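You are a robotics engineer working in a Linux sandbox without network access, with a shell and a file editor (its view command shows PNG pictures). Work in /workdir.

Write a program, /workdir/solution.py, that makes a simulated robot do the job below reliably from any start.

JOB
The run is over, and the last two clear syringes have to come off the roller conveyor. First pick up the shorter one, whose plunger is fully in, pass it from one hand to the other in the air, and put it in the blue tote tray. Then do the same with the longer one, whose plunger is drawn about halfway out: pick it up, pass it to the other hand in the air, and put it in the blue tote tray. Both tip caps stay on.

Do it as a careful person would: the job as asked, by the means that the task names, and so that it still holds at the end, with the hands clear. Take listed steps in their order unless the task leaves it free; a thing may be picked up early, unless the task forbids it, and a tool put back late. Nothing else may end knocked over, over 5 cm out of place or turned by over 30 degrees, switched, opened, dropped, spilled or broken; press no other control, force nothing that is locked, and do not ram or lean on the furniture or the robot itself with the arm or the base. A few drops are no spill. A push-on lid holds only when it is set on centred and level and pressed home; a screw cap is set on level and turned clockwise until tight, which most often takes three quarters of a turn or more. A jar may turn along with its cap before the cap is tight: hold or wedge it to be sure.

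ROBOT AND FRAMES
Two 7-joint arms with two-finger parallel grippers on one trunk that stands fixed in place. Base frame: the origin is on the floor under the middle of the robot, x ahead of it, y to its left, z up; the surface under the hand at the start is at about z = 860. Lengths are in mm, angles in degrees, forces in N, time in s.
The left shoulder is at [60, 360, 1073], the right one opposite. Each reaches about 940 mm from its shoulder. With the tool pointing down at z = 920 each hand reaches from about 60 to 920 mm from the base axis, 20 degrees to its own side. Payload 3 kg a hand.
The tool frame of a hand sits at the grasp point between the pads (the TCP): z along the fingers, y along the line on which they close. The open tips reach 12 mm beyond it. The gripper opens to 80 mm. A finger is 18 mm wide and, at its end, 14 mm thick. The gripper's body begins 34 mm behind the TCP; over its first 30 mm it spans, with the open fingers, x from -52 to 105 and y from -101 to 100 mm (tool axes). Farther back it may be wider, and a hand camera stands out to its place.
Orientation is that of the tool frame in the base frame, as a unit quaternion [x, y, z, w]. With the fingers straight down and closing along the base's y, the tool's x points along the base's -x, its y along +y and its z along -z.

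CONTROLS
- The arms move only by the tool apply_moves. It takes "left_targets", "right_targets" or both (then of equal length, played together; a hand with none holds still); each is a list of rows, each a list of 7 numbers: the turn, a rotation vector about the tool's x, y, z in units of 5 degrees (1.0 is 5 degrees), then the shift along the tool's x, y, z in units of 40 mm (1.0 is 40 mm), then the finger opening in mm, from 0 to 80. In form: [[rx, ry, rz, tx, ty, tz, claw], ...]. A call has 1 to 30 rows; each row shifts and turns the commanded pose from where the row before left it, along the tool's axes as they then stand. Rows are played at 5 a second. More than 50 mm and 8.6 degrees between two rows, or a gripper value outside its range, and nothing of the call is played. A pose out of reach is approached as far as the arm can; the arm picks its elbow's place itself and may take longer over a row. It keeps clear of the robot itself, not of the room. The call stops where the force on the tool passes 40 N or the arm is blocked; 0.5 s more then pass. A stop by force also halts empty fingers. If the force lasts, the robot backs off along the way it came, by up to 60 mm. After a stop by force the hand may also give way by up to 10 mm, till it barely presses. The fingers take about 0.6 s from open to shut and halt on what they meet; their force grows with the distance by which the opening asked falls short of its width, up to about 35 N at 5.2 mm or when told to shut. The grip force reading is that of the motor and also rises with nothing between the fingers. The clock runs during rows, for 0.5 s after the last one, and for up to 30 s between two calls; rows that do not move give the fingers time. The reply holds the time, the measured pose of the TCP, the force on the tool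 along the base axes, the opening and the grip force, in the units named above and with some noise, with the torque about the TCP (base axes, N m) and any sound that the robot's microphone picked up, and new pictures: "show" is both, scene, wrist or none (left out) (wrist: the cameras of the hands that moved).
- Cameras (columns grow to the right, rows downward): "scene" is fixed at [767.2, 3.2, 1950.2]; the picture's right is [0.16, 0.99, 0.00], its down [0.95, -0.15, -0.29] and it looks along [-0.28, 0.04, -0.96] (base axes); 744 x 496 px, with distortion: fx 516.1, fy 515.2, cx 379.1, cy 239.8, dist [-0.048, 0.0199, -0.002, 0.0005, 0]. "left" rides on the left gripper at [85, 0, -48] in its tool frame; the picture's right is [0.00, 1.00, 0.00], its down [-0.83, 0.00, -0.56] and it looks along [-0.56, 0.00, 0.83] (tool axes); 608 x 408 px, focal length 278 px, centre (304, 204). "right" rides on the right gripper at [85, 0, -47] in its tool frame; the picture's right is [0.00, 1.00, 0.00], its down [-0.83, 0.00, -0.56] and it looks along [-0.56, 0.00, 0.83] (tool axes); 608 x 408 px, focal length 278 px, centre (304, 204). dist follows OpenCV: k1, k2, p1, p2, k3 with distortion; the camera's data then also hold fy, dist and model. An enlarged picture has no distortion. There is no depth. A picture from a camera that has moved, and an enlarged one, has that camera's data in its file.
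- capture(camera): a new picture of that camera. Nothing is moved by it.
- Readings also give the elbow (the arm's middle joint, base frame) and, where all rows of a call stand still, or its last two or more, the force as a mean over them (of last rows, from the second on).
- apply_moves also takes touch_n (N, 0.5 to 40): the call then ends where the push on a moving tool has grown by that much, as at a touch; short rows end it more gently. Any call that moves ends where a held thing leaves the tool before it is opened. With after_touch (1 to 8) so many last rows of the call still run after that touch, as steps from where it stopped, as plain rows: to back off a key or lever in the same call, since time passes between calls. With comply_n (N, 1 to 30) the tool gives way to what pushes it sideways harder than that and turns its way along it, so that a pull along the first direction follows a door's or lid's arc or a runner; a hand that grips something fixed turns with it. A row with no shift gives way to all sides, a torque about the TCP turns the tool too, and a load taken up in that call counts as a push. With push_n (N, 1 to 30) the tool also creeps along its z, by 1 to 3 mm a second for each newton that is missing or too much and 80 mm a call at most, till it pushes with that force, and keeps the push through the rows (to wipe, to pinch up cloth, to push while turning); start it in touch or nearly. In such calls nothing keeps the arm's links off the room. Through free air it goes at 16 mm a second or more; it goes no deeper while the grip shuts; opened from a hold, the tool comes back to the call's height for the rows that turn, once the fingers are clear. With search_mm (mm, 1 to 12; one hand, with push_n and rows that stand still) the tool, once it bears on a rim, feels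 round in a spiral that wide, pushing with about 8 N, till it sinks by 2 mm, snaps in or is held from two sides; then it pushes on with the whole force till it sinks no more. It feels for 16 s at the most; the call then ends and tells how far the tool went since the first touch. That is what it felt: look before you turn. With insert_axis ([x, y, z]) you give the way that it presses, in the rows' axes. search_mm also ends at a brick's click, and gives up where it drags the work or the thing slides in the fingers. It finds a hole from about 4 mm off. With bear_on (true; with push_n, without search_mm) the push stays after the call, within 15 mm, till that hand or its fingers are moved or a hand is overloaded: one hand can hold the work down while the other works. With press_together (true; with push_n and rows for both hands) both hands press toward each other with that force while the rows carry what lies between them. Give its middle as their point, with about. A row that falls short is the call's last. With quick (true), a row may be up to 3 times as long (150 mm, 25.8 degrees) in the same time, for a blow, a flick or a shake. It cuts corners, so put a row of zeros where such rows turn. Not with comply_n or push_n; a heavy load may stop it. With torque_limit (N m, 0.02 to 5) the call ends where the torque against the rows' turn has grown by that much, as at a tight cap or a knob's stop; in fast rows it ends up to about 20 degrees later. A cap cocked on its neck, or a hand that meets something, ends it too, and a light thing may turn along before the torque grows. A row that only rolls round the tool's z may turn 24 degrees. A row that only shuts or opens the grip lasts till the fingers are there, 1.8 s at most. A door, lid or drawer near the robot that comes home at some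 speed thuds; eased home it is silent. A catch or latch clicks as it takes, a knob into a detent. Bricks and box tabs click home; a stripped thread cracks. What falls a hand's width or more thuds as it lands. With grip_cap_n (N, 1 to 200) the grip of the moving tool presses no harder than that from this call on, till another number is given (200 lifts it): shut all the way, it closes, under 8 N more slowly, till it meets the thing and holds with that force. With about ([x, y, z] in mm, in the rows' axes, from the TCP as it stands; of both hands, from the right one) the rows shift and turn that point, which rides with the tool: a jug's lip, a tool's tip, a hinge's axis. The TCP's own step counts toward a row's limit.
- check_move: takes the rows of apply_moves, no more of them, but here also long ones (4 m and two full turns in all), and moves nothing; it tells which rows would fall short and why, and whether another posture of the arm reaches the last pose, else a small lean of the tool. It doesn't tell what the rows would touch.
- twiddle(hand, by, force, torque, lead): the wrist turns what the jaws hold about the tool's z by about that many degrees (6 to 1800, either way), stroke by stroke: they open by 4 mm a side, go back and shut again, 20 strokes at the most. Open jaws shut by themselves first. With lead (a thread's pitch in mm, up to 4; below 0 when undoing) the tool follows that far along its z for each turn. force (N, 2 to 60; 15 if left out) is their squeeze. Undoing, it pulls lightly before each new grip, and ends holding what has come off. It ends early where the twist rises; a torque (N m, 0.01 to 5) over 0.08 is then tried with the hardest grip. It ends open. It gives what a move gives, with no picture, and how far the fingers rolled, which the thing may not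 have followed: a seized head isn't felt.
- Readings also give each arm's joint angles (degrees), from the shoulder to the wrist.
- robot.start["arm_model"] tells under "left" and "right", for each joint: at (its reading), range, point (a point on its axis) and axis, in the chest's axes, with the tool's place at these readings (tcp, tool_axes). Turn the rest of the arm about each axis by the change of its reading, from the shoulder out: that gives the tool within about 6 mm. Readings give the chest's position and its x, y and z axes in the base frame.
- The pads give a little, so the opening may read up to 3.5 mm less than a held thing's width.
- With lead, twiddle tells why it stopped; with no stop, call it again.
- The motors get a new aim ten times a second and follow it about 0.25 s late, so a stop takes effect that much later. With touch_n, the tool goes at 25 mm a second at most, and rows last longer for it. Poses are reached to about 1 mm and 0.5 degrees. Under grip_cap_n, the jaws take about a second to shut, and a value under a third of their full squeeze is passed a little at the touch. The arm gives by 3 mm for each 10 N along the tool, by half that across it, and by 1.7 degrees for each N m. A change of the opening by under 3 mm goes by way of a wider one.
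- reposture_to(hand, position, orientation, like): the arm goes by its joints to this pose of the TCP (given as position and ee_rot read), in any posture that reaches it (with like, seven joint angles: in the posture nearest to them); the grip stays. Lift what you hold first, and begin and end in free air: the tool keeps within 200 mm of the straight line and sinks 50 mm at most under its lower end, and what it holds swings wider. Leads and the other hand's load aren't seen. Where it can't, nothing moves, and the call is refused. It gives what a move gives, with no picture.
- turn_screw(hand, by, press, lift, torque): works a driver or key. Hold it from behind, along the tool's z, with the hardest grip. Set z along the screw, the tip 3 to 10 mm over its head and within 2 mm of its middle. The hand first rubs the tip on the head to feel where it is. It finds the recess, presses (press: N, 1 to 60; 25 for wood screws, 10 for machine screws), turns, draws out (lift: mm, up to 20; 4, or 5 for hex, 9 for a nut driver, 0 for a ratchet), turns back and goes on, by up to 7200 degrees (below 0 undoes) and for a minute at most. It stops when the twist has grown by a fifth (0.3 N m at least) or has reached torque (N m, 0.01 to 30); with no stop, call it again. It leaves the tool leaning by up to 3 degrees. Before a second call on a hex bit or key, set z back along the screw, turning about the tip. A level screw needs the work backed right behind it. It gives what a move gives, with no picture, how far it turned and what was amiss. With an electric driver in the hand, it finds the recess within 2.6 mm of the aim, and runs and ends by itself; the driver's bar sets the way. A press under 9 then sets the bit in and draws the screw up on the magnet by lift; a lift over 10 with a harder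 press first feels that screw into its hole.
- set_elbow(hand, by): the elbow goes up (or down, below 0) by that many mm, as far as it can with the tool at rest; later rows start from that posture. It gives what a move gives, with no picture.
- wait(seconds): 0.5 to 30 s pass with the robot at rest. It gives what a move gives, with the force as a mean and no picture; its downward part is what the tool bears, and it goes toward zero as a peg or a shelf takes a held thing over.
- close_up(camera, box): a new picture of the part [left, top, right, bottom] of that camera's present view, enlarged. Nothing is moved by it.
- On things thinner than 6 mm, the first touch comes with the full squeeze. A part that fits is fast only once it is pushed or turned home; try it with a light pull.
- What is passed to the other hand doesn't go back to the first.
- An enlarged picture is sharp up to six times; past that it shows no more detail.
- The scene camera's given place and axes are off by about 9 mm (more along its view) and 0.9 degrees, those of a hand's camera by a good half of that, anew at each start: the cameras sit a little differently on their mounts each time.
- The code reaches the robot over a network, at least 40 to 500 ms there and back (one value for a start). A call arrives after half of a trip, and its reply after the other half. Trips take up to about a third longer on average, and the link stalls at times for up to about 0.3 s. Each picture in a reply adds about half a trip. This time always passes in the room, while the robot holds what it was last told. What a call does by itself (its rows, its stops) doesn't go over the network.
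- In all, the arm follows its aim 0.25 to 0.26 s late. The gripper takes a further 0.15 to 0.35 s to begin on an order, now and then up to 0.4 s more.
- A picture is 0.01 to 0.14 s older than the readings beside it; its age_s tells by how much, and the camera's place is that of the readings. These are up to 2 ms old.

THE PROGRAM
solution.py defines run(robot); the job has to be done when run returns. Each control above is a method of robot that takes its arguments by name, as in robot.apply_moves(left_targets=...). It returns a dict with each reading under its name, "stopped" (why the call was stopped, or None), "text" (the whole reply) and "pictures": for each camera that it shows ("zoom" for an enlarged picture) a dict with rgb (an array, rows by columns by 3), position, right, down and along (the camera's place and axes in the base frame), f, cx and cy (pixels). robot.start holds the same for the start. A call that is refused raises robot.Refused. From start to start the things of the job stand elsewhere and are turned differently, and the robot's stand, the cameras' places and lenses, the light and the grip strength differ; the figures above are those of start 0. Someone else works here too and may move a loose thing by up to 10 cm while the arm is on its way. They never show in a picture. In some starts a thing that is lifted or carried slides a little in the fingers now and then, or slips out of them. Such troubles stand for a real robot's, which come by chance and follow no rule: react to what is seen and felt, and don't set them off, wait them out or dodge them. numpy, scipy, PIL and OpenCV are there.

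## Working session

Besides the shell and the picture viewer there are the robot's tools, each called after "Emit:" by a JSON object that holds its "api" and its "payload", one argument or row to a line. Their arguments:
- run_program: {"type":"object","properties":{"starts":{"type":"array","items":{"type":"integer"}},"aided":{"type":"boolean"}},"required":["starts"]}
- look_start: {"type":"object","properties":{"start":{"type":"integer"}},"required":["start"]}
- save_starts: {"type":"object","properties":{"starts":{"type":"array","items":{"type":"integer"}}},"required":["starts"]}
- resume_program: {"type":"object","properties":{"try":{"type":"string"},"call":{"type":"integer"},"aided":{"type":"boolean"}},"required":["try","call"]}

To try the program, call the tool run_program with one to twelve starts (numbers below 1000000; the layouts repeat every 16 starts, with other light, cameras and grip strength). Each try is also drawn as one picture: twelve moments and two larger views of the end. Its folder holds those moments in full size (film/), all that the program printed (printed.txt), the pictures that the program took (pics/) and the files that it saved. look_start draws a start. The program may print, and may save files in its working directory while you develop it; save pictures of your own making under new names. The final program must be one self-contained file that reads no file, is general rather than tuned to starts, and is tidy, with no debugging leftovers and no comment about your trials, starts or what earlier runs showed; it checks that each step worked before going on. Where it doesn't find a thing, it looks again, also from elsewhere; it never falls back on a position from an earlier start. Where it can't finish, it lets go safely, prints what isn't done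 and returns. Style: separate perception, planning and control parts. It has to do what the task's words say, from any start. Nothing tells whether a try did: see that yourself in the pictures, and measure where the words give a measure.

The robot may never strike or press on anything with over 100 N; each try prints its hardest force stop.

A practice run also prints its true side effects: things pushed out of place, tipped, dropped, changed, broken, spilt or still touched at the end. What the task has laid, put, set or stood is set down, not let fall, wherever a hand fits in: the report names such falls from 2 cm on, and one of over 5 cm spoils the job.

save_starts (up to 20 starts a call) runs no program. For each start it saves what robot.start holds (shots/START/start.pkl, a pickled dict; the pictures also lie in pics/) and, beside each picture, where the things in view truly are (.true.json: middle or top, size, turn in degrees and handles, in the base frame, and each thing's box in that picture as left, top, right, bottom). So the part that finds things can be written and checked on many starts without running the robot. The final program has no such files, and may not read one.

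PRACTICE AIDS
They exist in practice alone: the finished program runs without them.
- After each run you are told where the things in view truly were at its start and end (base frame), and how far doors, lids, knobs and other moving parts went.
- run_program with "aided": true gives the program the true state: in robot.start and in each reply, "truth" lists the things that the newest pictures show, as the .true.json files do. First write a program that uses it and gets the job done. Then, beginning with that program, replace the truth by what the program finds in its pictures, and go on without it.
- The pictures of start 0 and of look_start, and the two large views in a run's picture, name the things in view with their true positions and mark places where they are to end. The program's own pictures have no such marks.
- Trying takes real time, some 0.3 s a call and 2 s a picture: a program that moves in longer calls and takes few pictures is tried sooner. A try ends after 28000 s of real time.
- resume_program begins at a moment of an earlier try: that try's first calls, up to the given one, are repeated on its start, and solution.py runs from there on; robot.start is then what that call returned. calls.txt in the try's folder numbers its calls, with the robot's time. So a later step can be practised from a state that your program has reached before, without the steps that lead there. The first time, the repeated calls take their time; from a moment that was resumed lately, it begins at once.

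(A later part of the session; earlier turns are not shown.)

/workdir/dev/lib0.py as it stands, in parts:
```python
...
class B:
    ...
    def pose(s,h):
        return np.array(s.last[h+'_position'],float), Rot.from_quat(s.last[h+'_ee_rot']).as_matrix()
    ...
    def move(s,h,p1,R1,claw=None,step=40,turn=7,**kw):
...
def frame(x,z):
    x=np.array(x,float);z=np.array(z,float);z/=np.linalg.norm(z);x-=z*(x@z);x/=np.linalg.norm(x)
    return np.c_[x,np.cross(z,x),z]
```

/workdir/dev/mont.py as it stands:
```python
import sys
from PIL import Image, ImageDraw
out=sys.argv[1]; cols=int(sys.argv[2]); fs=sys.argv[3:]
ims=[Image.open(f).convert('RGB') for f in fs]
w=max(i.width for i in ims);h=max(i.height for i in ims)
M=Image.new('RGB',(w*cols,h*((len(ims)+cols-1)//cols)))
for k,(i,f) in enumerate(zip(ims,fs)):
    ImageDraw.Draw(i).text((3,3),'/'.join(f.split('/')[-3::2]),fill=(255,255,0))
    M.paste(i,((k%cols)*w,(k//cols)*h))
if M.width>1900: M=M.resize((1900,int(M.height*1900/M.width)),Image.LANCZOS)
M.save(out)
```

View /workdir/pics/a.png

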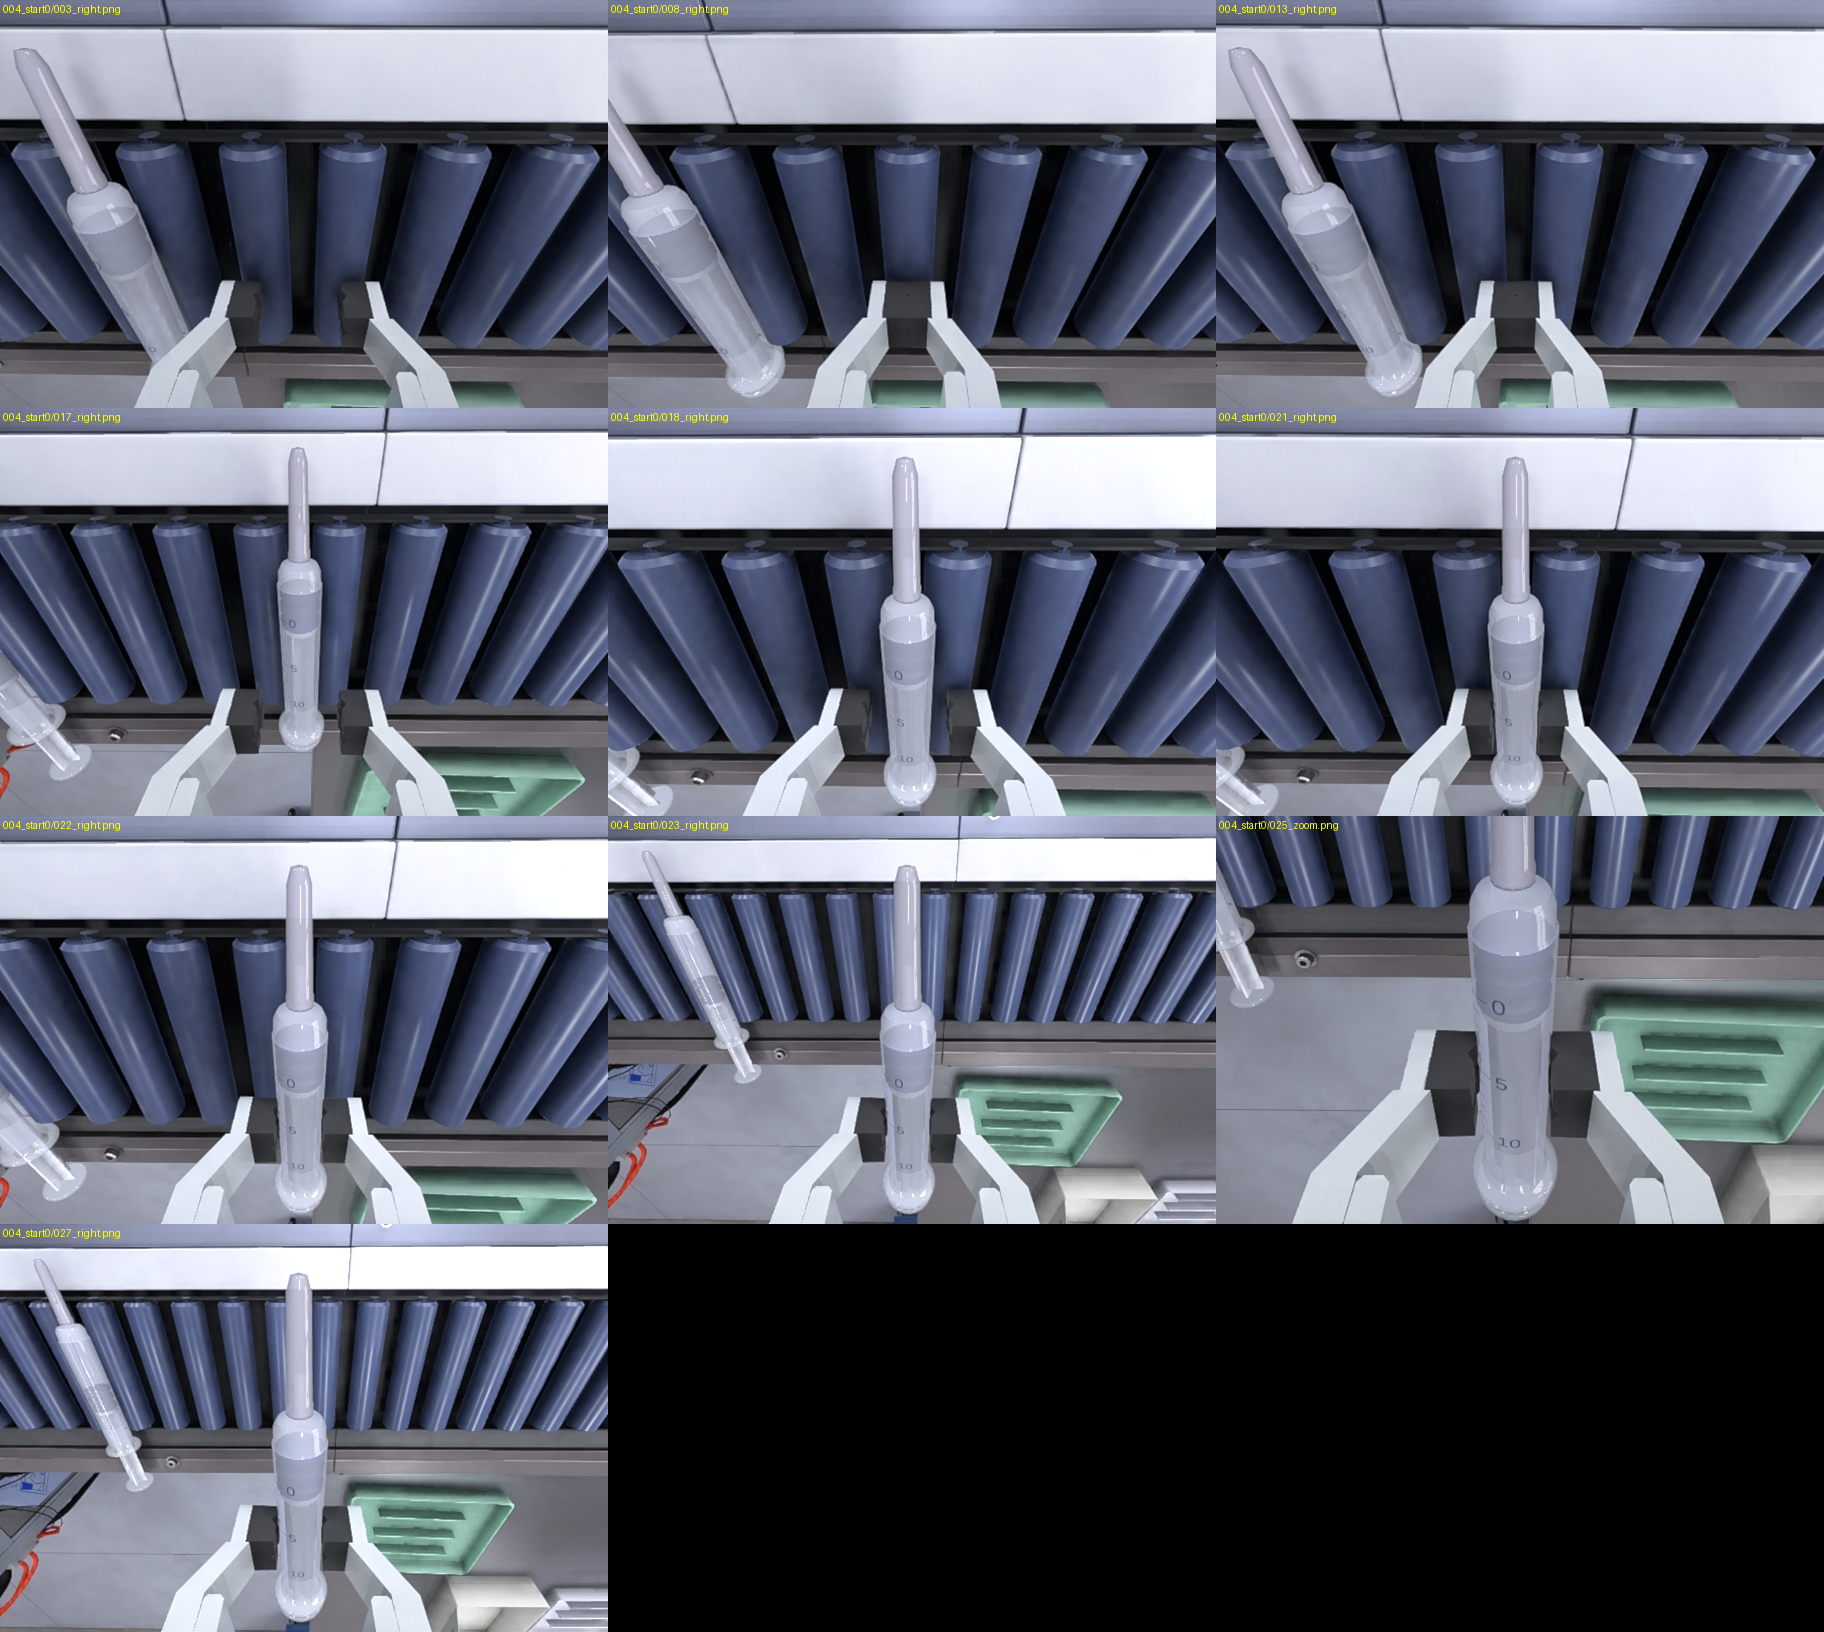

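```bash
cd /workdir; cat dev/lib0.py > dev/aided1.py; cat >> dev/aided1.py <<'EOF'
def both(b,goals,step=40,turn=7,**kw):
    n=1
    for h,(p1,R1) in goals.items():
        n=max(n,len(b.rows(h,np.array(p1,float),R1,0,step=step,turn=turn)))
    rows={h:b.rows(h,np.array(p1,float),R1,b.claw[h],n=n) for h,(p1,R1) in goals.items()}
    for i in range(0,n,30):
        b.last=b.r.apply_moves(**{h+'_targets':r[i:i+30] for h,r in rows.items()},**kw)
        if b.last['stopped']: break
    for h,(p1,R1) in goals.items():
        p,R=b.pose(h)
        print(h,'err',p-p1,np.degrees(Rot.from_matrix(R1.T@R).as_rotvec()),b.last['stopped'],b.last[h+'_joint angles'],'gap',b.last[h+'_finger_gap'],'elbow',b.last[h+'_elbow'],'t',b.last['clock'])
    return b.last
def grip(b,h,c,n=3,**kw):
    b.claw[h]=c
    b.last=b.r.apply_moves(**{h+'_targets':[[0,0,0,0,0,0,c]]*n},**kw)
    print('grip',h,c,b.last[h+'_finger_gap'],b.last['stopped'],b.last['left_contact_force'],b.last['right_contact_force'])
    return b.last
def things(r,n): return [t for t in r['truth'] if t['name']==n]
def rep(b,r,h):
    p,R=b.pose(h)
    for t in things(r,'syringe'):
        q=R.T@(np.array(t['centre'])-p)
        if np.linalg.norm(q)<100: print('      in',h,q,t['yaw'],t['tilt'])
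        else: print('      at',t['centre'],t['yaw'],t['tilt'])
    extra=[l for l in r['text'].split('\n') if not l.startswith(('left','right','clock','chest'))]
    if extra: print('      TEXT',extra)
def run(robot):
    b=B(robot)
    sy=sorted(things(robot.start,'syringe'),key=lambda t:-t['centre'][0])
    tray=things(robot.start,'blue tote tray')[0]
    a=np.radians(sy[0]['yaw']+90); ax=np.array([np.cos(a),np.sin(a),0])
    R=frame(ax,[0,0,-1]); up=np.array([0,0,1.])
    for k,t in enumerate(sy):
        c=np.array(t['centre'])
        r=b.move('right',c-ax*22+up*110,R,claw=34,show='wrist'); rep(b,r,'right')
        t=min(things(r,'syringe'),key=lambda s:np.linalg.norm(np.array(s['centre'])-c)); c=np.array(t['centre'])
        g=c-ax*22
        r=b.move('right',g+up*22,R,show='wrist'); rep(b,r,'right')
        r=b.move('right',g,R,step=4,touch_n=3); print(r['right_position'])
        r=grip(b,'right',0,show='wrist'); rep(b,r,'right')
        r=b.move('right',g+up*50,R,step=10,show='wrist'); rep(b,r,'right')
        H=np.array([tray['centre'][0],tray['centre'][1],1100.])
        H[0]=np.clip(H[0],450,600); H[1]=np.clip(H[1],-150,100)
        r=b.move('right',g+up*130,R,show='wrist'); rep(b,r,'right')
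        RR=frame([-1,0,0],[0,1,0]); RL=frame([-1,0,0],[0,-1,0])
        r=both(b,{'right':(H+[17,-12,0],RR),'left':(H+[-17,120,0],RL)},show='both'); rep(b,r,'right')
        b.claw['left']=45
        r=b.move('left',H+[-17,50,0],RL,show='wrist'); rep(b,r,'right')
        r=b.move('left',H+[-17,3,0],RL,step=10,show='both'); rep(b,r,'right')
        r=grip(b,'left',0,show='wrist'); rep(b,r,'left')
        r=grip(b,'right',45,show='wrist'); rep(b,r,'left')
        r=b.move('right',H+[17,-100,0],RR,show='both'); rep(b,r,'left')
        tray=(things(r,'blue tote tray')+[tray])[0]
        a=np.radians(tray['yaw']+90); tx=np.array([np.cos(a),np.sin(a),0])
        if tx@np.array([-1,-.3,0])<0: tx=-tx
        RT=frame(tx,[0,0,-1])
        T=np.array([*tray['centre'][:2],867])+RT[:,1]*(35 if k==0 else -35)+tx*(15 if k else 0)
        r=b.move('right',[500,-330,1150],frame([-1,0,0],[0,0,-1]))
        r=b.move('left',T+up*150,RT,show='both'); rep(b,r,'left')
        r=b.move('left',T+up*35,RT,show='wrist'); rep(b,r,'left')
        r=b.move('left',T+up*5,RT,step=4,touch_n=2,show='wrist'); rep(b,r,'left'); print(r['left_position'])
        r=grip(b,'left',35,show='wrist'); rep(b,r,'left')
        r=b.move('left',T+up*130,RT,show='wrist'); rep(b,r,'left')
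        r=b.move('left',[450,350,1150],frame([-1,0,0],[0,0,-1]),show='scene'); rep(b,r,'left')
EOF
cp dev/aided1.py solution.py
```

```text
(no output)
```

Emit:
{"api": "run_program", "payload": {
  "starts": [0],
  "aided": true
}}

```text
start 0: the program ran to its end; ended at 74 s after 38 calls; force stops 0; side effects: syringe on the floor; syringe/cap on the floor; picture: runs/005_start0/film.png
truly, at the start (base frame, mm): syringe middle [735.0, -281.0, 890.0], turned 45.0 degrees; blue tote tray middle [479.0, 257.0, 883.0], turned 58.0 degrees; syringe middle [623.0, -394.0, 890.0], turned -135.0 degrees; batch card middle [658.0, 162.0, 860.0], turned 139.0 degrees; tip cap middle [688.0, -234.0, 891.0], turned 45.0 degrees; conveyor emergency stop middle [786.0, 232.0, 951.0], slid to 0.0 (shut 0.0, open 8.0); speed dial middle [844.0, 193.0, 933.0], turned to 50.0 degrees (shut 0.0, open 100.0); syringe plunger middle [750.0, -296.0, 890.0], slid to -0.0 (shut 0.0, open 66.0); tip cap middle [577.0, -347.0, 890.0], turned -135.0 degrees
truly, at the end (base frame, mm): syringe middle [509.0, 283.0, 875.0], turned -121.0 degrees; blue tote tray middle [480.0, 258.0, 883.0], turned 58.0 degrees; tip cap middle [453.0, 318.0, 872.0], turned -121.0 degrees; syringe plunger middle [527.0, 272.0, 876.0], slid to 0.0 (shut 0.0, open 66.0); roller chain middle [606.0, -399.0, 879.0], slid to 0.0 (shut -4.0, open 36.0); kitchen scale middle [711.0, 385.0, 869.0], turned 135.0 degrees; batch card middle [658.0, 162.0, 860.0], turned 139.0 degrees; conveyor emergency stop middle [786.0, 232.0, 951.0], slid to 0.0 (shut 0.0, open 8.0); kitchen scale tare button middle [733.0, 485.0, 879.0], slid to -0.0 (shut 0.0, open 2.0)
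truly, parts that move: conveyor emergency stop slides from 0 (shut) to 8 (open) mm: 0 at the start, 0 to 0 on the way, 0 at the end; speed dial turns from 0 (shut) to 100 (open) degrees: 50 at the start, 50 to 50 on the way, 50 at the end; syringe plunger slides from 0 (shut) to 66 (open) mm: -0 at the start, -0 to 35 on the way, 0 at the end; roller chain slides from -4 (shut) to 36 (open) mm: -0 at the start, -0 to -0 on the way, 0 at the end; syringe box lid turns from 0 (shut) to 125 (open) degrees: 110.2 at the start, 110.2 to 110.2 on the way, 110.2 at the end; line main switch turns from 0 (shut) to 90 (open) degrees: 90 at the start, 90 to 90 on the way, 90 at the end; kitchen scale tare button slides from 0 (shut) to 2 (open) mm: -0 at the start, -0 to -0 on the way, -0 at the end; counter zero button slides from 0 (shut) to 4 (open) mm: -0 at the start, -0 to -0 on the way, -0 at the end
s now the measured one [7.3, -29.4, -9.3, 139.1, 18.9, 71.4, -7.4] gap 34.9 elbow [-22.9, 384.0, 1389.1] t 47.3
      at [509.0, 283.0, 875.0] -121.0 93
      TEXT ['heard: thud, thud, thud, thud', 'stopped in row 6 (right hand): the held thing left the tool; the commanded pose is now the measured one']
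left err [ 0.  -0.9  0.5] [ 0.08  0.08 -0.24] None [27.0, -10.9, -25.5, 148.2, 88.2, 85.4, -48.1] gap 44.6 0.1 [0.2, -0.8, 0.0] t 50.1
      at [509.0, 283.0, 875.0] -121.0 93
left err [ 0.  -0.1 -0.7] [ 0.16 -0.08 -0.08] None [30.3, -9.8, -21.4, 147.6, 94.7, 81.3, -49.1] gap 44.6 0.0 [0.4, -0.1, -0.1] t 51.9
      at [509.0, 283.0, 875.0] -121.0 93
grip left 0 0.0 None [1.2, 0.1, -0.6] [0.3, -0.2, 0.3]
      at [509.0, 283.0, 875.0] -121.0 93
grip right 45 45.3 None [0.8, 0.8, 1.0] [-0.4, -0.2, 0.3]
      at [509.0, 283.0, 875.0] -121.0 93
right err [-0.8 -0.8  2.6] [-0.08  0.08  0.08] None [0.8, -0.1, 21.2, 136.4, 106.2, 75.2, -48.5] gap 45.3 0.0 [-0.1, -0.6, -0.3] t 58.2
      at [509.0, 283.0, 875.0] -121.0 93
right err [-0.2  0.4 -0.9] [-0.46 -0.34  0.23] None [-23.5, -23.6, 23.6, 129.5, 10.1, 72.4, -4.5] gap 45.3 0.1 [0.4, 0.5, 0.0] t 61.7
left err [1.17 0.03 0.7 ] [-0.55  0.16  0.05] None [15.0, -20.3, 2.9, 148.6, 0.7, 51.6, -14.8] gap 0.0 24.1 [0.6, -0.3, -0.6] t 65.2
      at [509.0, 283.0, 875.0] -121.0 93
left err [-1.73 -0.87 -0.4 ] [ 0.19 -0.17  0.05] None [14.9, -5.8, 3.1, 155.0, 1.1, 30.6, -14.9] gap 0.0 24.2 [0.1, 1.1, -0.1] t 66.5
      in left [-27.53  74.71  26.44] -121.0 93
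left err [0.57 0.73 4.4 ] [ 0.19 -0.17  0.05] stopped in row 8 (left hand): the force on the tool changed by as much as was asked; the commanded pose now lies on the row's line, as far along as the tool got [14.7, -1.4, 3.1, 155.1, 0.6, 26.1, -14.9] gap 0.0 24.2 [-0.1, -0.1, 1.1] t 69.0
      in left [-26.51  72.05   1.24] -121.0 93
      TEXT ["stopped in row 8 (left hand): the force on the tool changed by as much as was asked; the commanded pose now lies on the row's line, as far along as the tool got"]
[448.3, 236.0, 876.4]
grip left 35 34.9 None [-0.5, -0.3, -0.1] [0.6, 0.1, 0.1]
      in left [-26.51  72.05   1.34] -121.0 93
left err [-0.63 -0.17 -0.8 ] [-0.22  0.06 -0.57] None [14.7, -18.5, 3.3, 150.5, 1.1, 48.1, -14.5] gap 34.9 0.0 [-0.5, -0.5, -0.7] t 72.1
      at [509.0, 283.0, 875.0] -121.0 93
left err [2.  0.4 0.5] [0.34 0.11 0.34] None [3.1, -30.1, -1.6, 136.6, -0.5, 73.6, 1.6] gap 34.9 0.1 [-0.6, 0.2, 0.5] t 74.0
      at [509.0, 283.0, 875.0] -121.0 93
```

```bash
cd /workdir; P=runs/005_start0; head -90 $P/printed.txt | cut -c1-260
```

```text
right err [0.04 0.56 0.4 ] [-0.21  0.09  0.13] None [12.1, 29.4, -8.4, 87.9, 4.9, 62.9, 47.5] gap 34.3 0.1 [0.0, 1.2, 0.6] t 2.7
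      at [735.0, -281.0, 890.0] 45.0 90
      at [623.0, -394.0, 890.0] -135.0 90
right err [-0.16 -1.04 -0.3 ] [ 0.32 -0.13  0.03] None [11.9, 35.4, -8.0, 91.8, 5.3, 53.3, 47.2] gap 34.3 0.0 [-0.1, 0.8, 0.2] t 4.0
      in right [22.68  0.96 21.64] 45.0 90
      at [623.0, -394.0, 890.0] -135.0 90
right err [ 0.04 -0.34 11.6 ] [ 0.    0.   -0.08] stopped in row 5 (right hand): the force on the tool changed by as much as was asked; the commanded pose now lies on the row's line, as far along as the tool got [11.7, 36.2, -7.7, 92.1, 5.7, 52.1, 46.9] gap 34
[750.6, -296.9, 901.6]
grip right 0 16.7 None [0.6, -0.1, -0.4] [-0.1, -0.2, 0.0]
      in right [22.27  0.2  10.7 ] 45.0 90
      at [623.0, -394.0, 890.0] -135.0 90
right err [ 0.24  0.06 -0.1 ] [ 0.    0.   -0.08] None [11.9, 33.2, -8.0, 91.0, 5.2, 56.2, 47.2] gap 16.7 34.7 [-0.2, -0.1, 0.1] t 8.7
      in right [22.84  0.53 10.9 ] 45.0 90
      at [623.0, -394.0, 890.0] -135.0 90
right err [-0.76  0.06 -0.1 ] [ 0.11 -0.04  0.03] None [12.1, 28.4, -8.5, 86.6, 4.4, 65.5, 47.7] gap 16.7 34.9 [0.6, 0.3, -0.8] t 9.9
      in right [22.85  0.5  10.88] 45.0 90
      at [623.0, -394.0, 890.0] -135.0 90
right err [-0.1 -0.3  1.9] [-0.16  0.16 -0.16] None [13.8, 6.8, 19.1, 127.9, 112.9, 66.1, -50.1] gap 16.7 elbow [166.8, -304.5, 1376.6] t 13.7
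left err [ 0.7 -0.2  0.1] [ 0.16 -0.32  0.16] None [16.1, -9.8, -26.3, 147.3, 80.1, 93.3, -48.5] gap 80.1 elbow [87.4, 391.8, 1399.2] t 13.7
      in right [22.87  0.13 11.37] -90.0 90
      at [623.0, -394.0, 890.0] -135.0 90
left err [-1.  -0.6 -1.4] [0.16 0.24 0.08] None [21.2, -10.2, -20.0, 148.3, 88.7, 86.8, -48.8] gap 44.8 0.0 [0.6, 0.3, -0.7] t 14.9
      in right [22.86 -0.2  10.6 ] -90.0 90
      at [623.0, -394.0, 890.0] -135.0 90
left err [-0.1  0.2  1.8] [-0.49  0.24 -0.41] None [24.5, -9.9, -15.8, 147.4, 94.5, 81.9, -47.9] gap 44.8 0.0 [0.2, -0.7, 0.0] t 16.6
      in right [23.05 -0.2  10.8 ] -90.0 90
      at [623.0, -394.0, 890.0] -135.0 90
grip left 0 17.1 None [0.2, 0.3, 0.5] [0.0, -0.1, -0.2]
      in left [-11.22  -0.32   5.35] -90.0 90
      at [623.0, -394.0, 890.0] -135.0 90
grip right 45 44.6 None [0.9, 0.9, 0.6] [0.3, 0.7, 0.1]
      in left [-11.22  -0.42   5.35] -90.0 90
      at [623.0, -394.0, 890.0] -135.0 90
right err [-0.8 -0.1 -1.3] [ 0.   -0.08 -0.08] None [8.1, 0.3, 14.0, 136.5, 106.5, 75.0, -49.2] gap 44.6 0.0 [-0.1, -0.2, -1.4] t 21.4
      in left [-11.02  -0.52   5.45] -90.0 90
      at [623.0, -394.0, 890.0] -135.0 90
right err [ 0.8 -0.8  0.1] [-0.34  0.11  0.34] None [-12.8, -21.8, 14.4, 129.1, 5.9, 72.3, -1.0] gap 44.6 0.1 [0.8, 0.0, 0.5] t 24.8
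left err [ 0.25  0.02 -0.6 ] [ 0.24 -0.42 -0.09] None [10.9, -13.9, -1.5, 142.8, 0.0, 50.9, -22.4] gap 17.1 35.0 [0.2, 1.8, 1.1] t 28.2
      in left [-10.78   0.05   5.48] -122.0 91
      at [623.0, -394.0, 890.0] -135.0 90
left err [-1.05  1.42 -0.1 ] [-0.14 -0.08 -0.2 ] None [10.7, -0.5, -1.3, 148.3, -0.4, 32.0, -22.0] gap 17.1 35.2 [-0.2, -0.5, 0.4] t 29.6
      in left [-11.28  -0.19   4.92] -122.0 90
      at [623.0, -394.0, 890.0] -135.0 90
left err [0.25 0.02 9.8 ] [-0.22  0.06  0.27] stopped in row 7 (left hand): the force on the tool changed by as much as was asked; the commanded pose now lies on the row's line, as far along as the tool got [10.7, 2.7, -1.1, 148.3, -0.3, 29.0, -22.4] gap 17.1 
      in left [-11.36  -0.77   4.78] -122.0 91
      at [623.0, -394.0, 890.0] -135.0 90
      TEXT ["stopped in row 7 (left hand): the force on the tool changed by as much as was asked; the commanded pose now lies on the row's line, as far along as the tool got"]
[497.8, 286.7, 881.8]
grip left 35 34.9 None [0.2, 0.4, 0.8] [0.4, -0.7, -0.5]
      in left [-11.4    2.91   6.8 ] -121.0 93
      at [623.0, -394.0, 890.0] -135.0 90
left err [ 0.65 -0.08 -0.4 ] [-0.16  0.28 -0.2 ] None [10.5, -11.8, -0.9, 143.7, -0.5, 48.3, -21.9] gap 34.9 0.0 [-0.4, 0.3, -0.4] t 34.7
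      at [509.0, 283.0, 875.0] -121.0 93
      at [623.0, -394.0, 890.0] -135.0 90
left err [ 0.8  0.  -0.6] [ 0.46  0.23 -0.23] None [2.5, -30.4, -1.0, 136.9, -0.1, 73.5, 1.8] gap 34.9 0.1 [0.5, 0.6, -1.1] t 36.4
      at [509.0, 283.0, 875.0] -121.0 93
      at [623.0, -394.0, 890.0] -135.0 90
right err [ 0.74 -0.34  2.2 ] [ 0.08 -0.41  0.18] None [-18.3, 10.0, 13.9, 116.7, -3.4, 53.4, 42.6] gap 33.7 0.1 [-1.3, 0.8, 0.3] t 38.5
      at [509.0, 283.0, 875.0] -121.0 93
      at [623.0, -394.0, 890.0] -135.0 90
right err [-0.46  1.26 -1.8 ] [-0.12  0.3   0.03] None [-17.1, 18.3, 12.6, 120.3, -5.5, 42.1, 43.9] gap 33.7 0.0 [0.5, 1.1, 0.5] t 39.8
      at [509.0, 283.0, 875.0] -121.0 93
      in right [20.68 -0.62 20.31] -135.0 90
right err [-0.16  0.26 11.7 ] [-0.06  0.15  0.03] stopped in row 5 (right hand): the force on the tool changed by as much as was asked; the commanded pose now lies on the row's line, as far along as the tool got [-17.0, 19.2, 12.3, 120.4, -5.7, 41.1, 44.0] gap
[638.4, -409.3, 901.7]
grip right 0 17.1 None [-1.3, -0.3, 0.0] [1.9, 1.4, 0.0]
      at [509.0, 283.0, 875.0] -121.0 93
      in right [21.65 -0.29 10.91] -135.0 90
right err [-1.26  0.26  0.4 ] [ 0.21 -0.09 -0.48] None [-17.0, 15.0, 12.6, 119.8, -4.9, 45.7, 43.1] gap 17.1 35.3 [0.1, 0.1, -0.4] t 44.5
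      at [509.0, 283.0, 875.0] -121.0 93
      in right [21.65  0.22 11.37] -134.0 90
right err [ 0.44 -1.44  0.  ] [-0.3  -0.12  0.03] None [-17.3, 8.5, 12.7, 115.7, -2.1, 55.7, 41.4] gap 17.1 35.1 [0.8, -0.1, -0.7] t 45.6
      at [509.0, 283.0, 875.0] -121.0 93
      in right [21.24 -0.07 10.95] -135.0 90
right err [ 107.1 -370.4  -59.4] [ 63.33 -26.75  26.06] stopped in row 6 (right hand): the held thing left the tool; the commanded pose is now the measured one [-14.6, -1.4, 17.6, 127.8, 30.0, 48.3, 20.0] gap 0.0 elbow [136.8, -353.2, 1390.9] t 47.3
left err [-8.2 97.2 38. ] [-67.51   0.26   0.09] stopped in row 6 (right hand): the held thing left the tool; the commanded pose is now the measured one [7.3, -29.4, -9.3, 139.1, 18.9, 71.4, -7.4] gap 34.9 elbow [-22.9, 384.0, 1389.1] t 47.3
      at [509.0, 283.0, 875.0] -121.0 93
      TEXT ['heard: thud, thud, thud, thud', 'stopped in row 6 (right hand): the held thing left the tool; the commanded pose is now the measured one']
left err [ 0.  -0.9  0.5] [ 0.08  0.08 -0.24] None [27.0, -10.9, -25.5, 148.2, 88.2, 85.4, -48.1] gap 44.6 0.1 [0.2, -0.8, 0.0] t 50.1
      at [509.0, 283.0, 875.0] -121.0 93
left err [ 0.  -0.1 -0.7] [ 0.16 -0.08 -0.08] None [30.3, -9.8, -21.4, 147.6, 94.7, 81.3, -49.1] gap 44.6 0.0 [0.4, -0.1, -0.1] t 51.9
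      at [509.0, 283.0, 875.0] -121.0 93
grip left 0 0.0 None [1.2, 0.1, -0.6] [0.3, -0.2, 0.3]
      at [509.0, 283.0, 875.0] -121.0 93
grip right 45 45.3 None [0.8, 0.8, 1.0] [-0.4, -0.2, 0.3]
      at [509.0, 283.0, 875.0] -121.0 93
right err [-0.8 -0.8  2.6] [-0.08  0.08  0.08] None [0.8, -0.1, 21.2, 136.4, 106.2, 75.2, -48.5] gap 45.3 0.0 [-0.1, -0.6, -0.3] t 58.2
      at [509.0, 283.0, 875.0] -121.0 93
right err [-0.2  0.4 -0.9] [-0.46 -0.34  0.23] None [-23.5, -23.6, 23.6, 129.5, 10.1, 72.4, -4.5] gap 45.3 0.1 [0.4, 0.5, 0.0] t 61.7
left err [1.17 0.03 0.7 ] [-0.55  0.16  0.05] None [15.0, -20.3, 2.9, 148.6, 0.7, 51.6, -14.8] gap 0.0 24.1 [0.6, -0.3, -0.6] t 65.2
```

View /workdir/runs/005_start0/film.png

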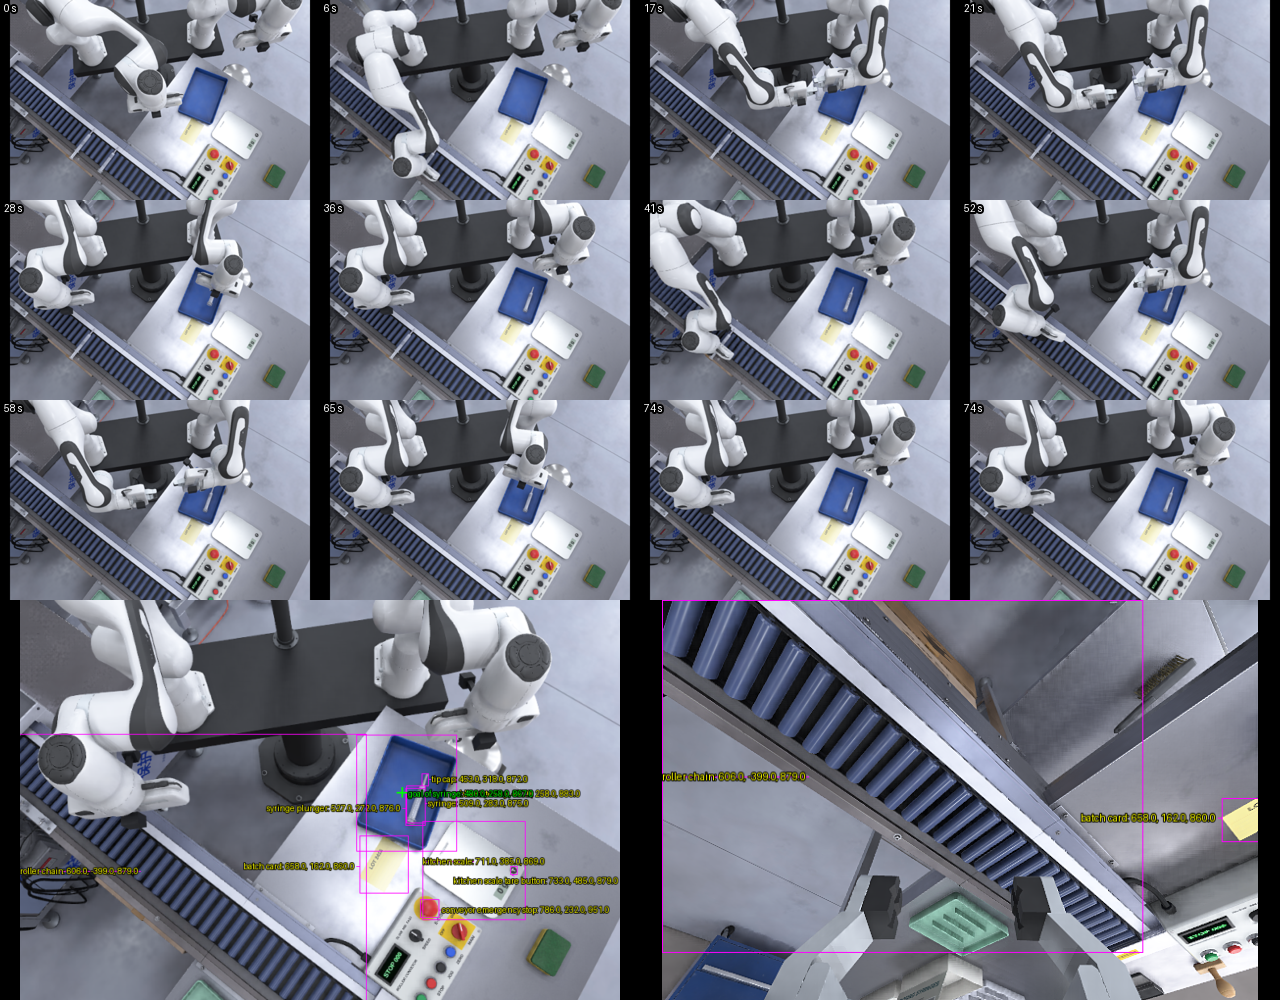

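```bash
cd /workdir; P=runs/005_start0; cat $P/calls.txt | head -30 | tr '\n' ';'; ls $P/pics | grep png | tr '\n' ' '; python3 dev/mont.py pics/a.png 3 $(ls $P/pics/*.png | grep -v '000_\|scene' | sed -n '5,19p')
```

```text
1 2.7 s apply_moves;2 4.0 s apply_moves;3 5.5 s apply_moves;4 7.2 s apply_moves;5 8.7 s apply_moves;6 9.9 s apply_moves;7 13.7 s apply_moves;8 14.9 s apply_moves;9 16.6 s apply_moves;10 18.3 s apply_moves;11 20.1 s apply_moves;12 21.4 s apply_moves;13 24.8 s apply_moves;14 28.2 s apply_moves;15 29.6 s apply_moves;16 31.7 s apply_moves;17 33.4 s apply_moves;18 34.7 s apply_moves;19 36.4 s apply_moves;20 38.5 s apply_moves;21 39.8 s apply_moves;22 41.4 s apply_moves;23 43.0 s apply_moves;24 44.5 s apply_moves;25 45.6 s apply_moves;26 47.3 s apply_moves;27 50.1 s apply_moves;28 51.9 s apply_moves;29 53.7 s apply_moves;30 55.4 s apply_moves;000_left.png 000_right.png 000_scene.png 001_right.png 002_right.png 005_right.png 006_right.png 007_right.png 008_left.png 008_right.png 008_scene.png 009_left.png 010_left.png 010_scene.png 011_left.png 012_right.png 013_right.png 013_scene.png 015_left.png 015_scene.png 016_left.png 017_left.png 018_left.png 020_left.png 021_scene.png 022_right.png 023_right.png 026_right.png 027_right.png 028_right.png 029_left.png 029_right.png 029_scene.png 030_left.png 031_left.png 031_scene.png 032_left.png 033_right.png 034_right.png 034_scene.png 036_left.png 036_scene.png 037_left.png 038_left.png 039_left.png 041_left.png 042_scene.png 
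```

View /workdir/pics/a.png

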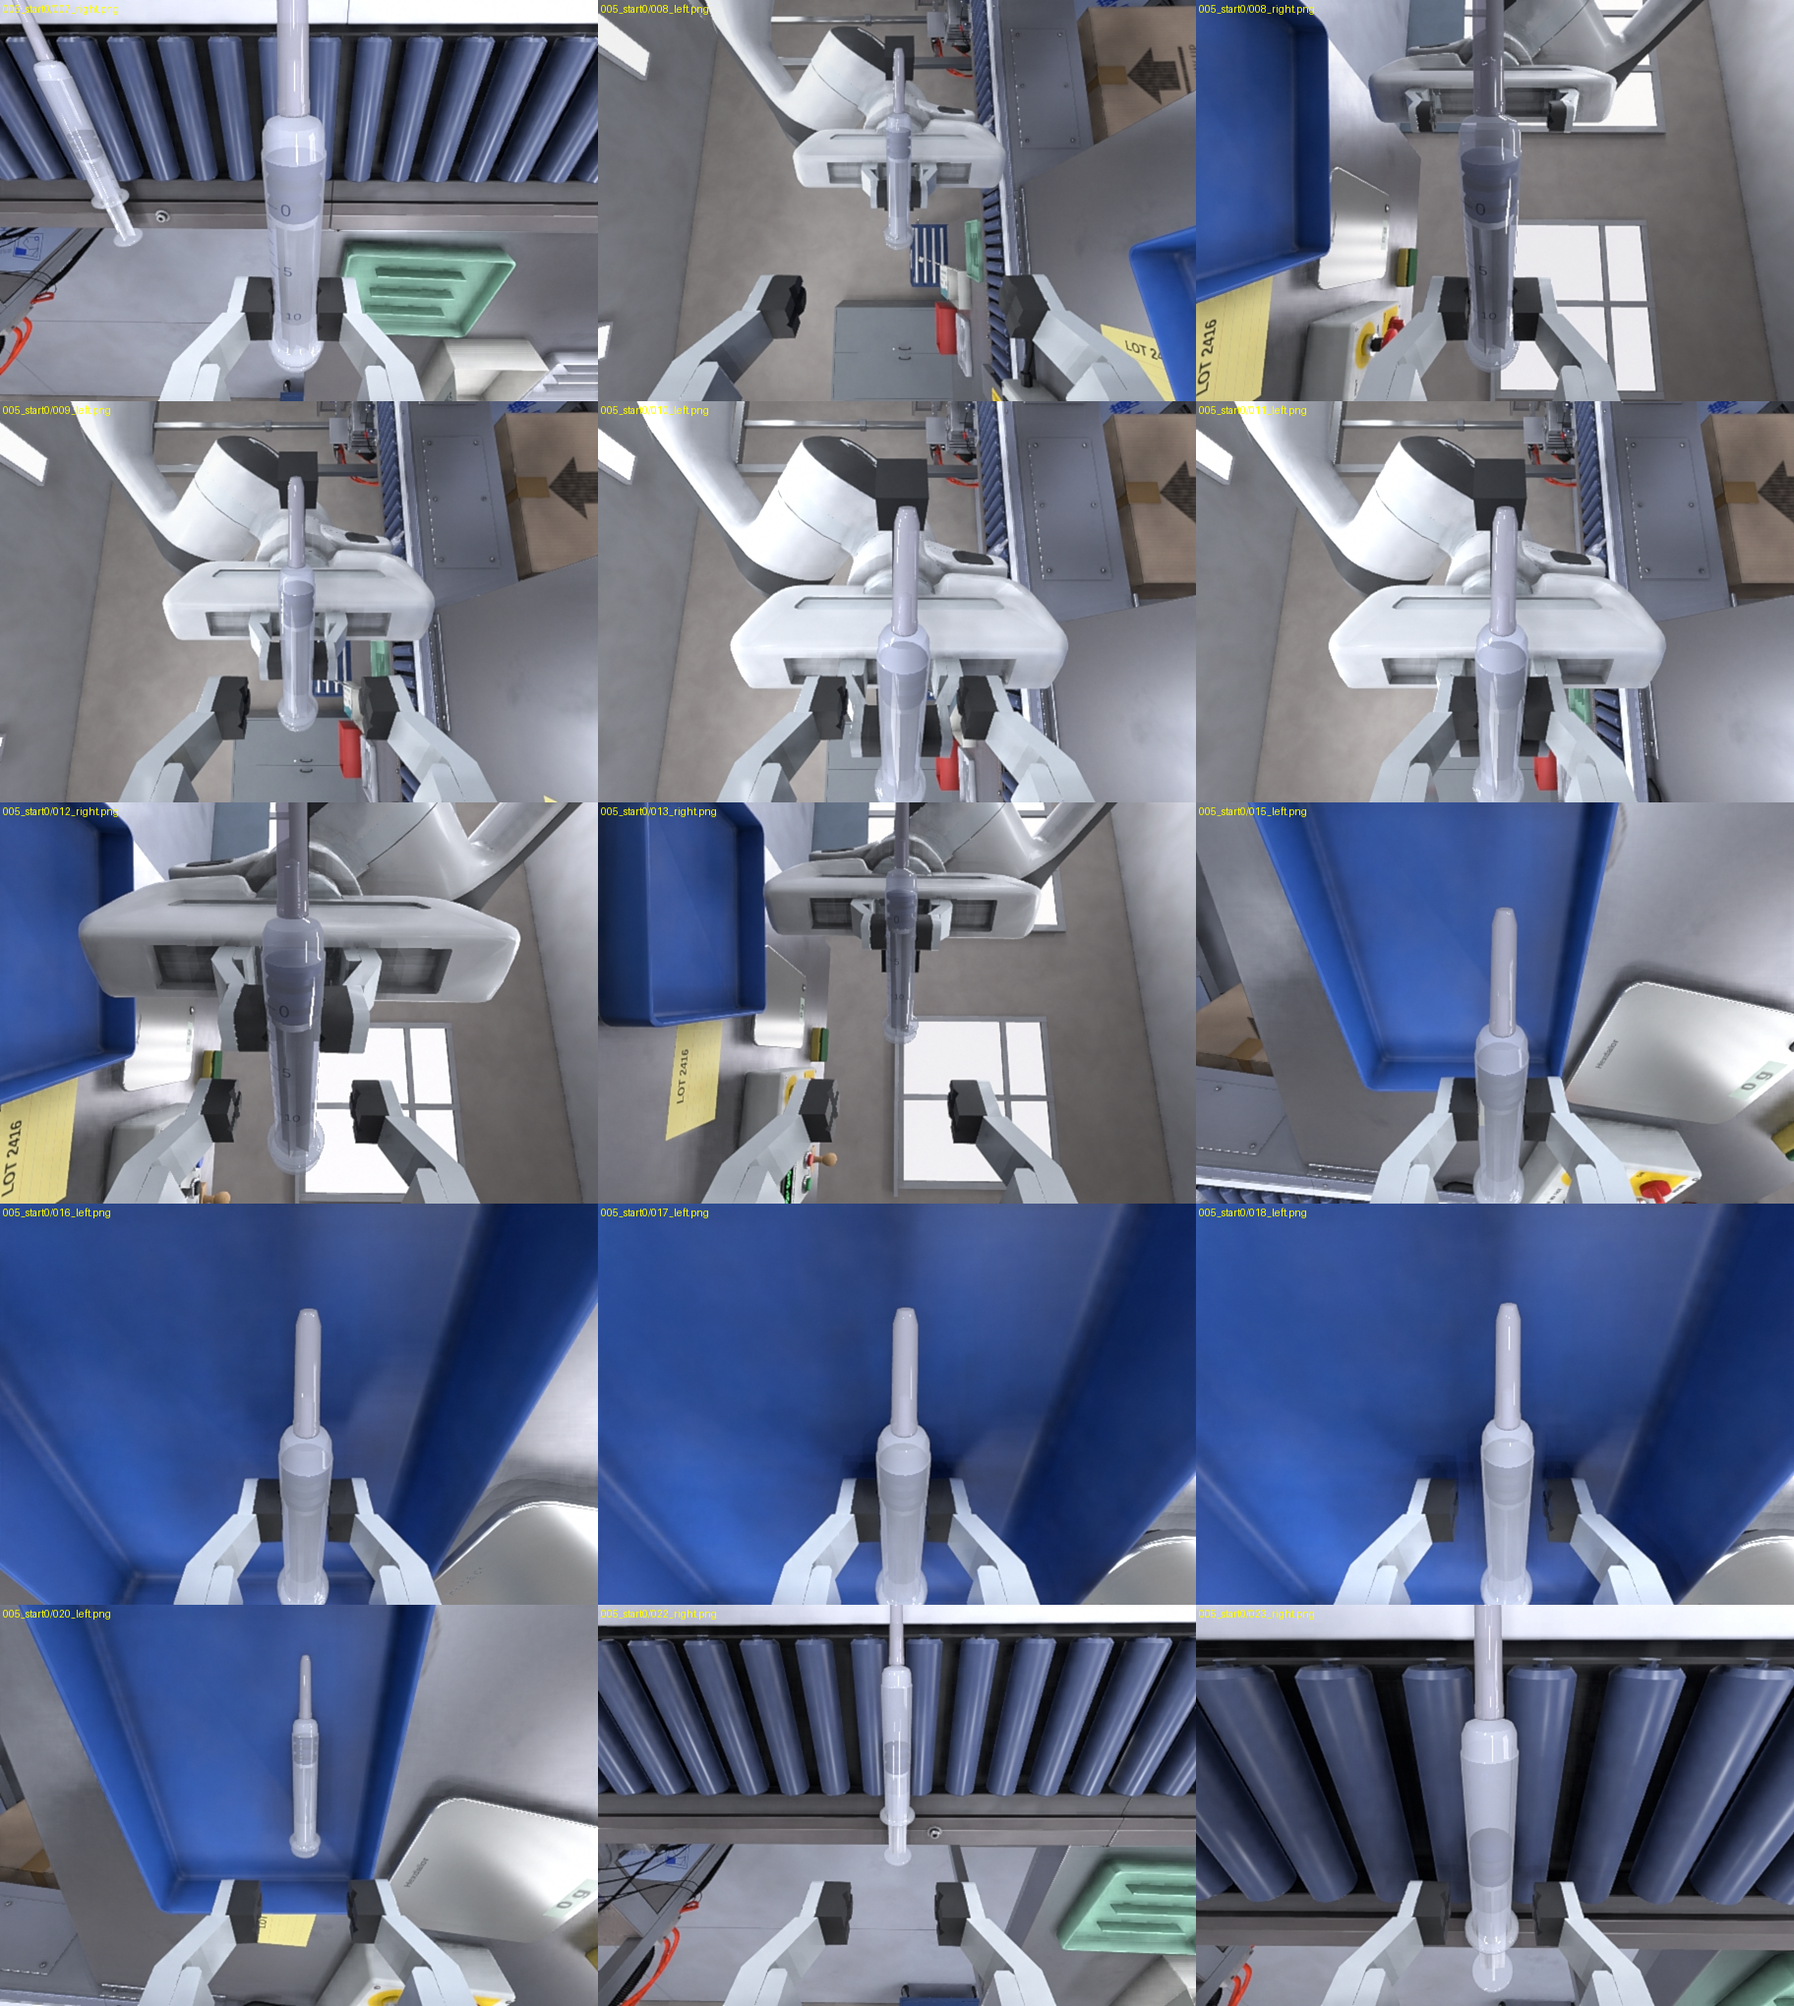

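```bash
cd /workdir; sed -e "s/show='both'/show='wrist'/g" dev/aided1.py > solution.py; python3 - <<'EOF'
s=open('/workdir/solution.py').read()
s=s.replace("""    tray=things(robot.start,'blue tote tray')[0]
""","""    tray=things(robot.start,'blue tote tray')[0]
    if len(sy)<2: print('not seen'); return
""")
s=s.replace("        b.claw['left']=45\n","        if r['right_finger_gap']<5: print('LOST right',k); return\n        b.claw['left']=45\n")
open('/workdir/solution.py','w').write(s)
EOF
```

```text
(no output)
```

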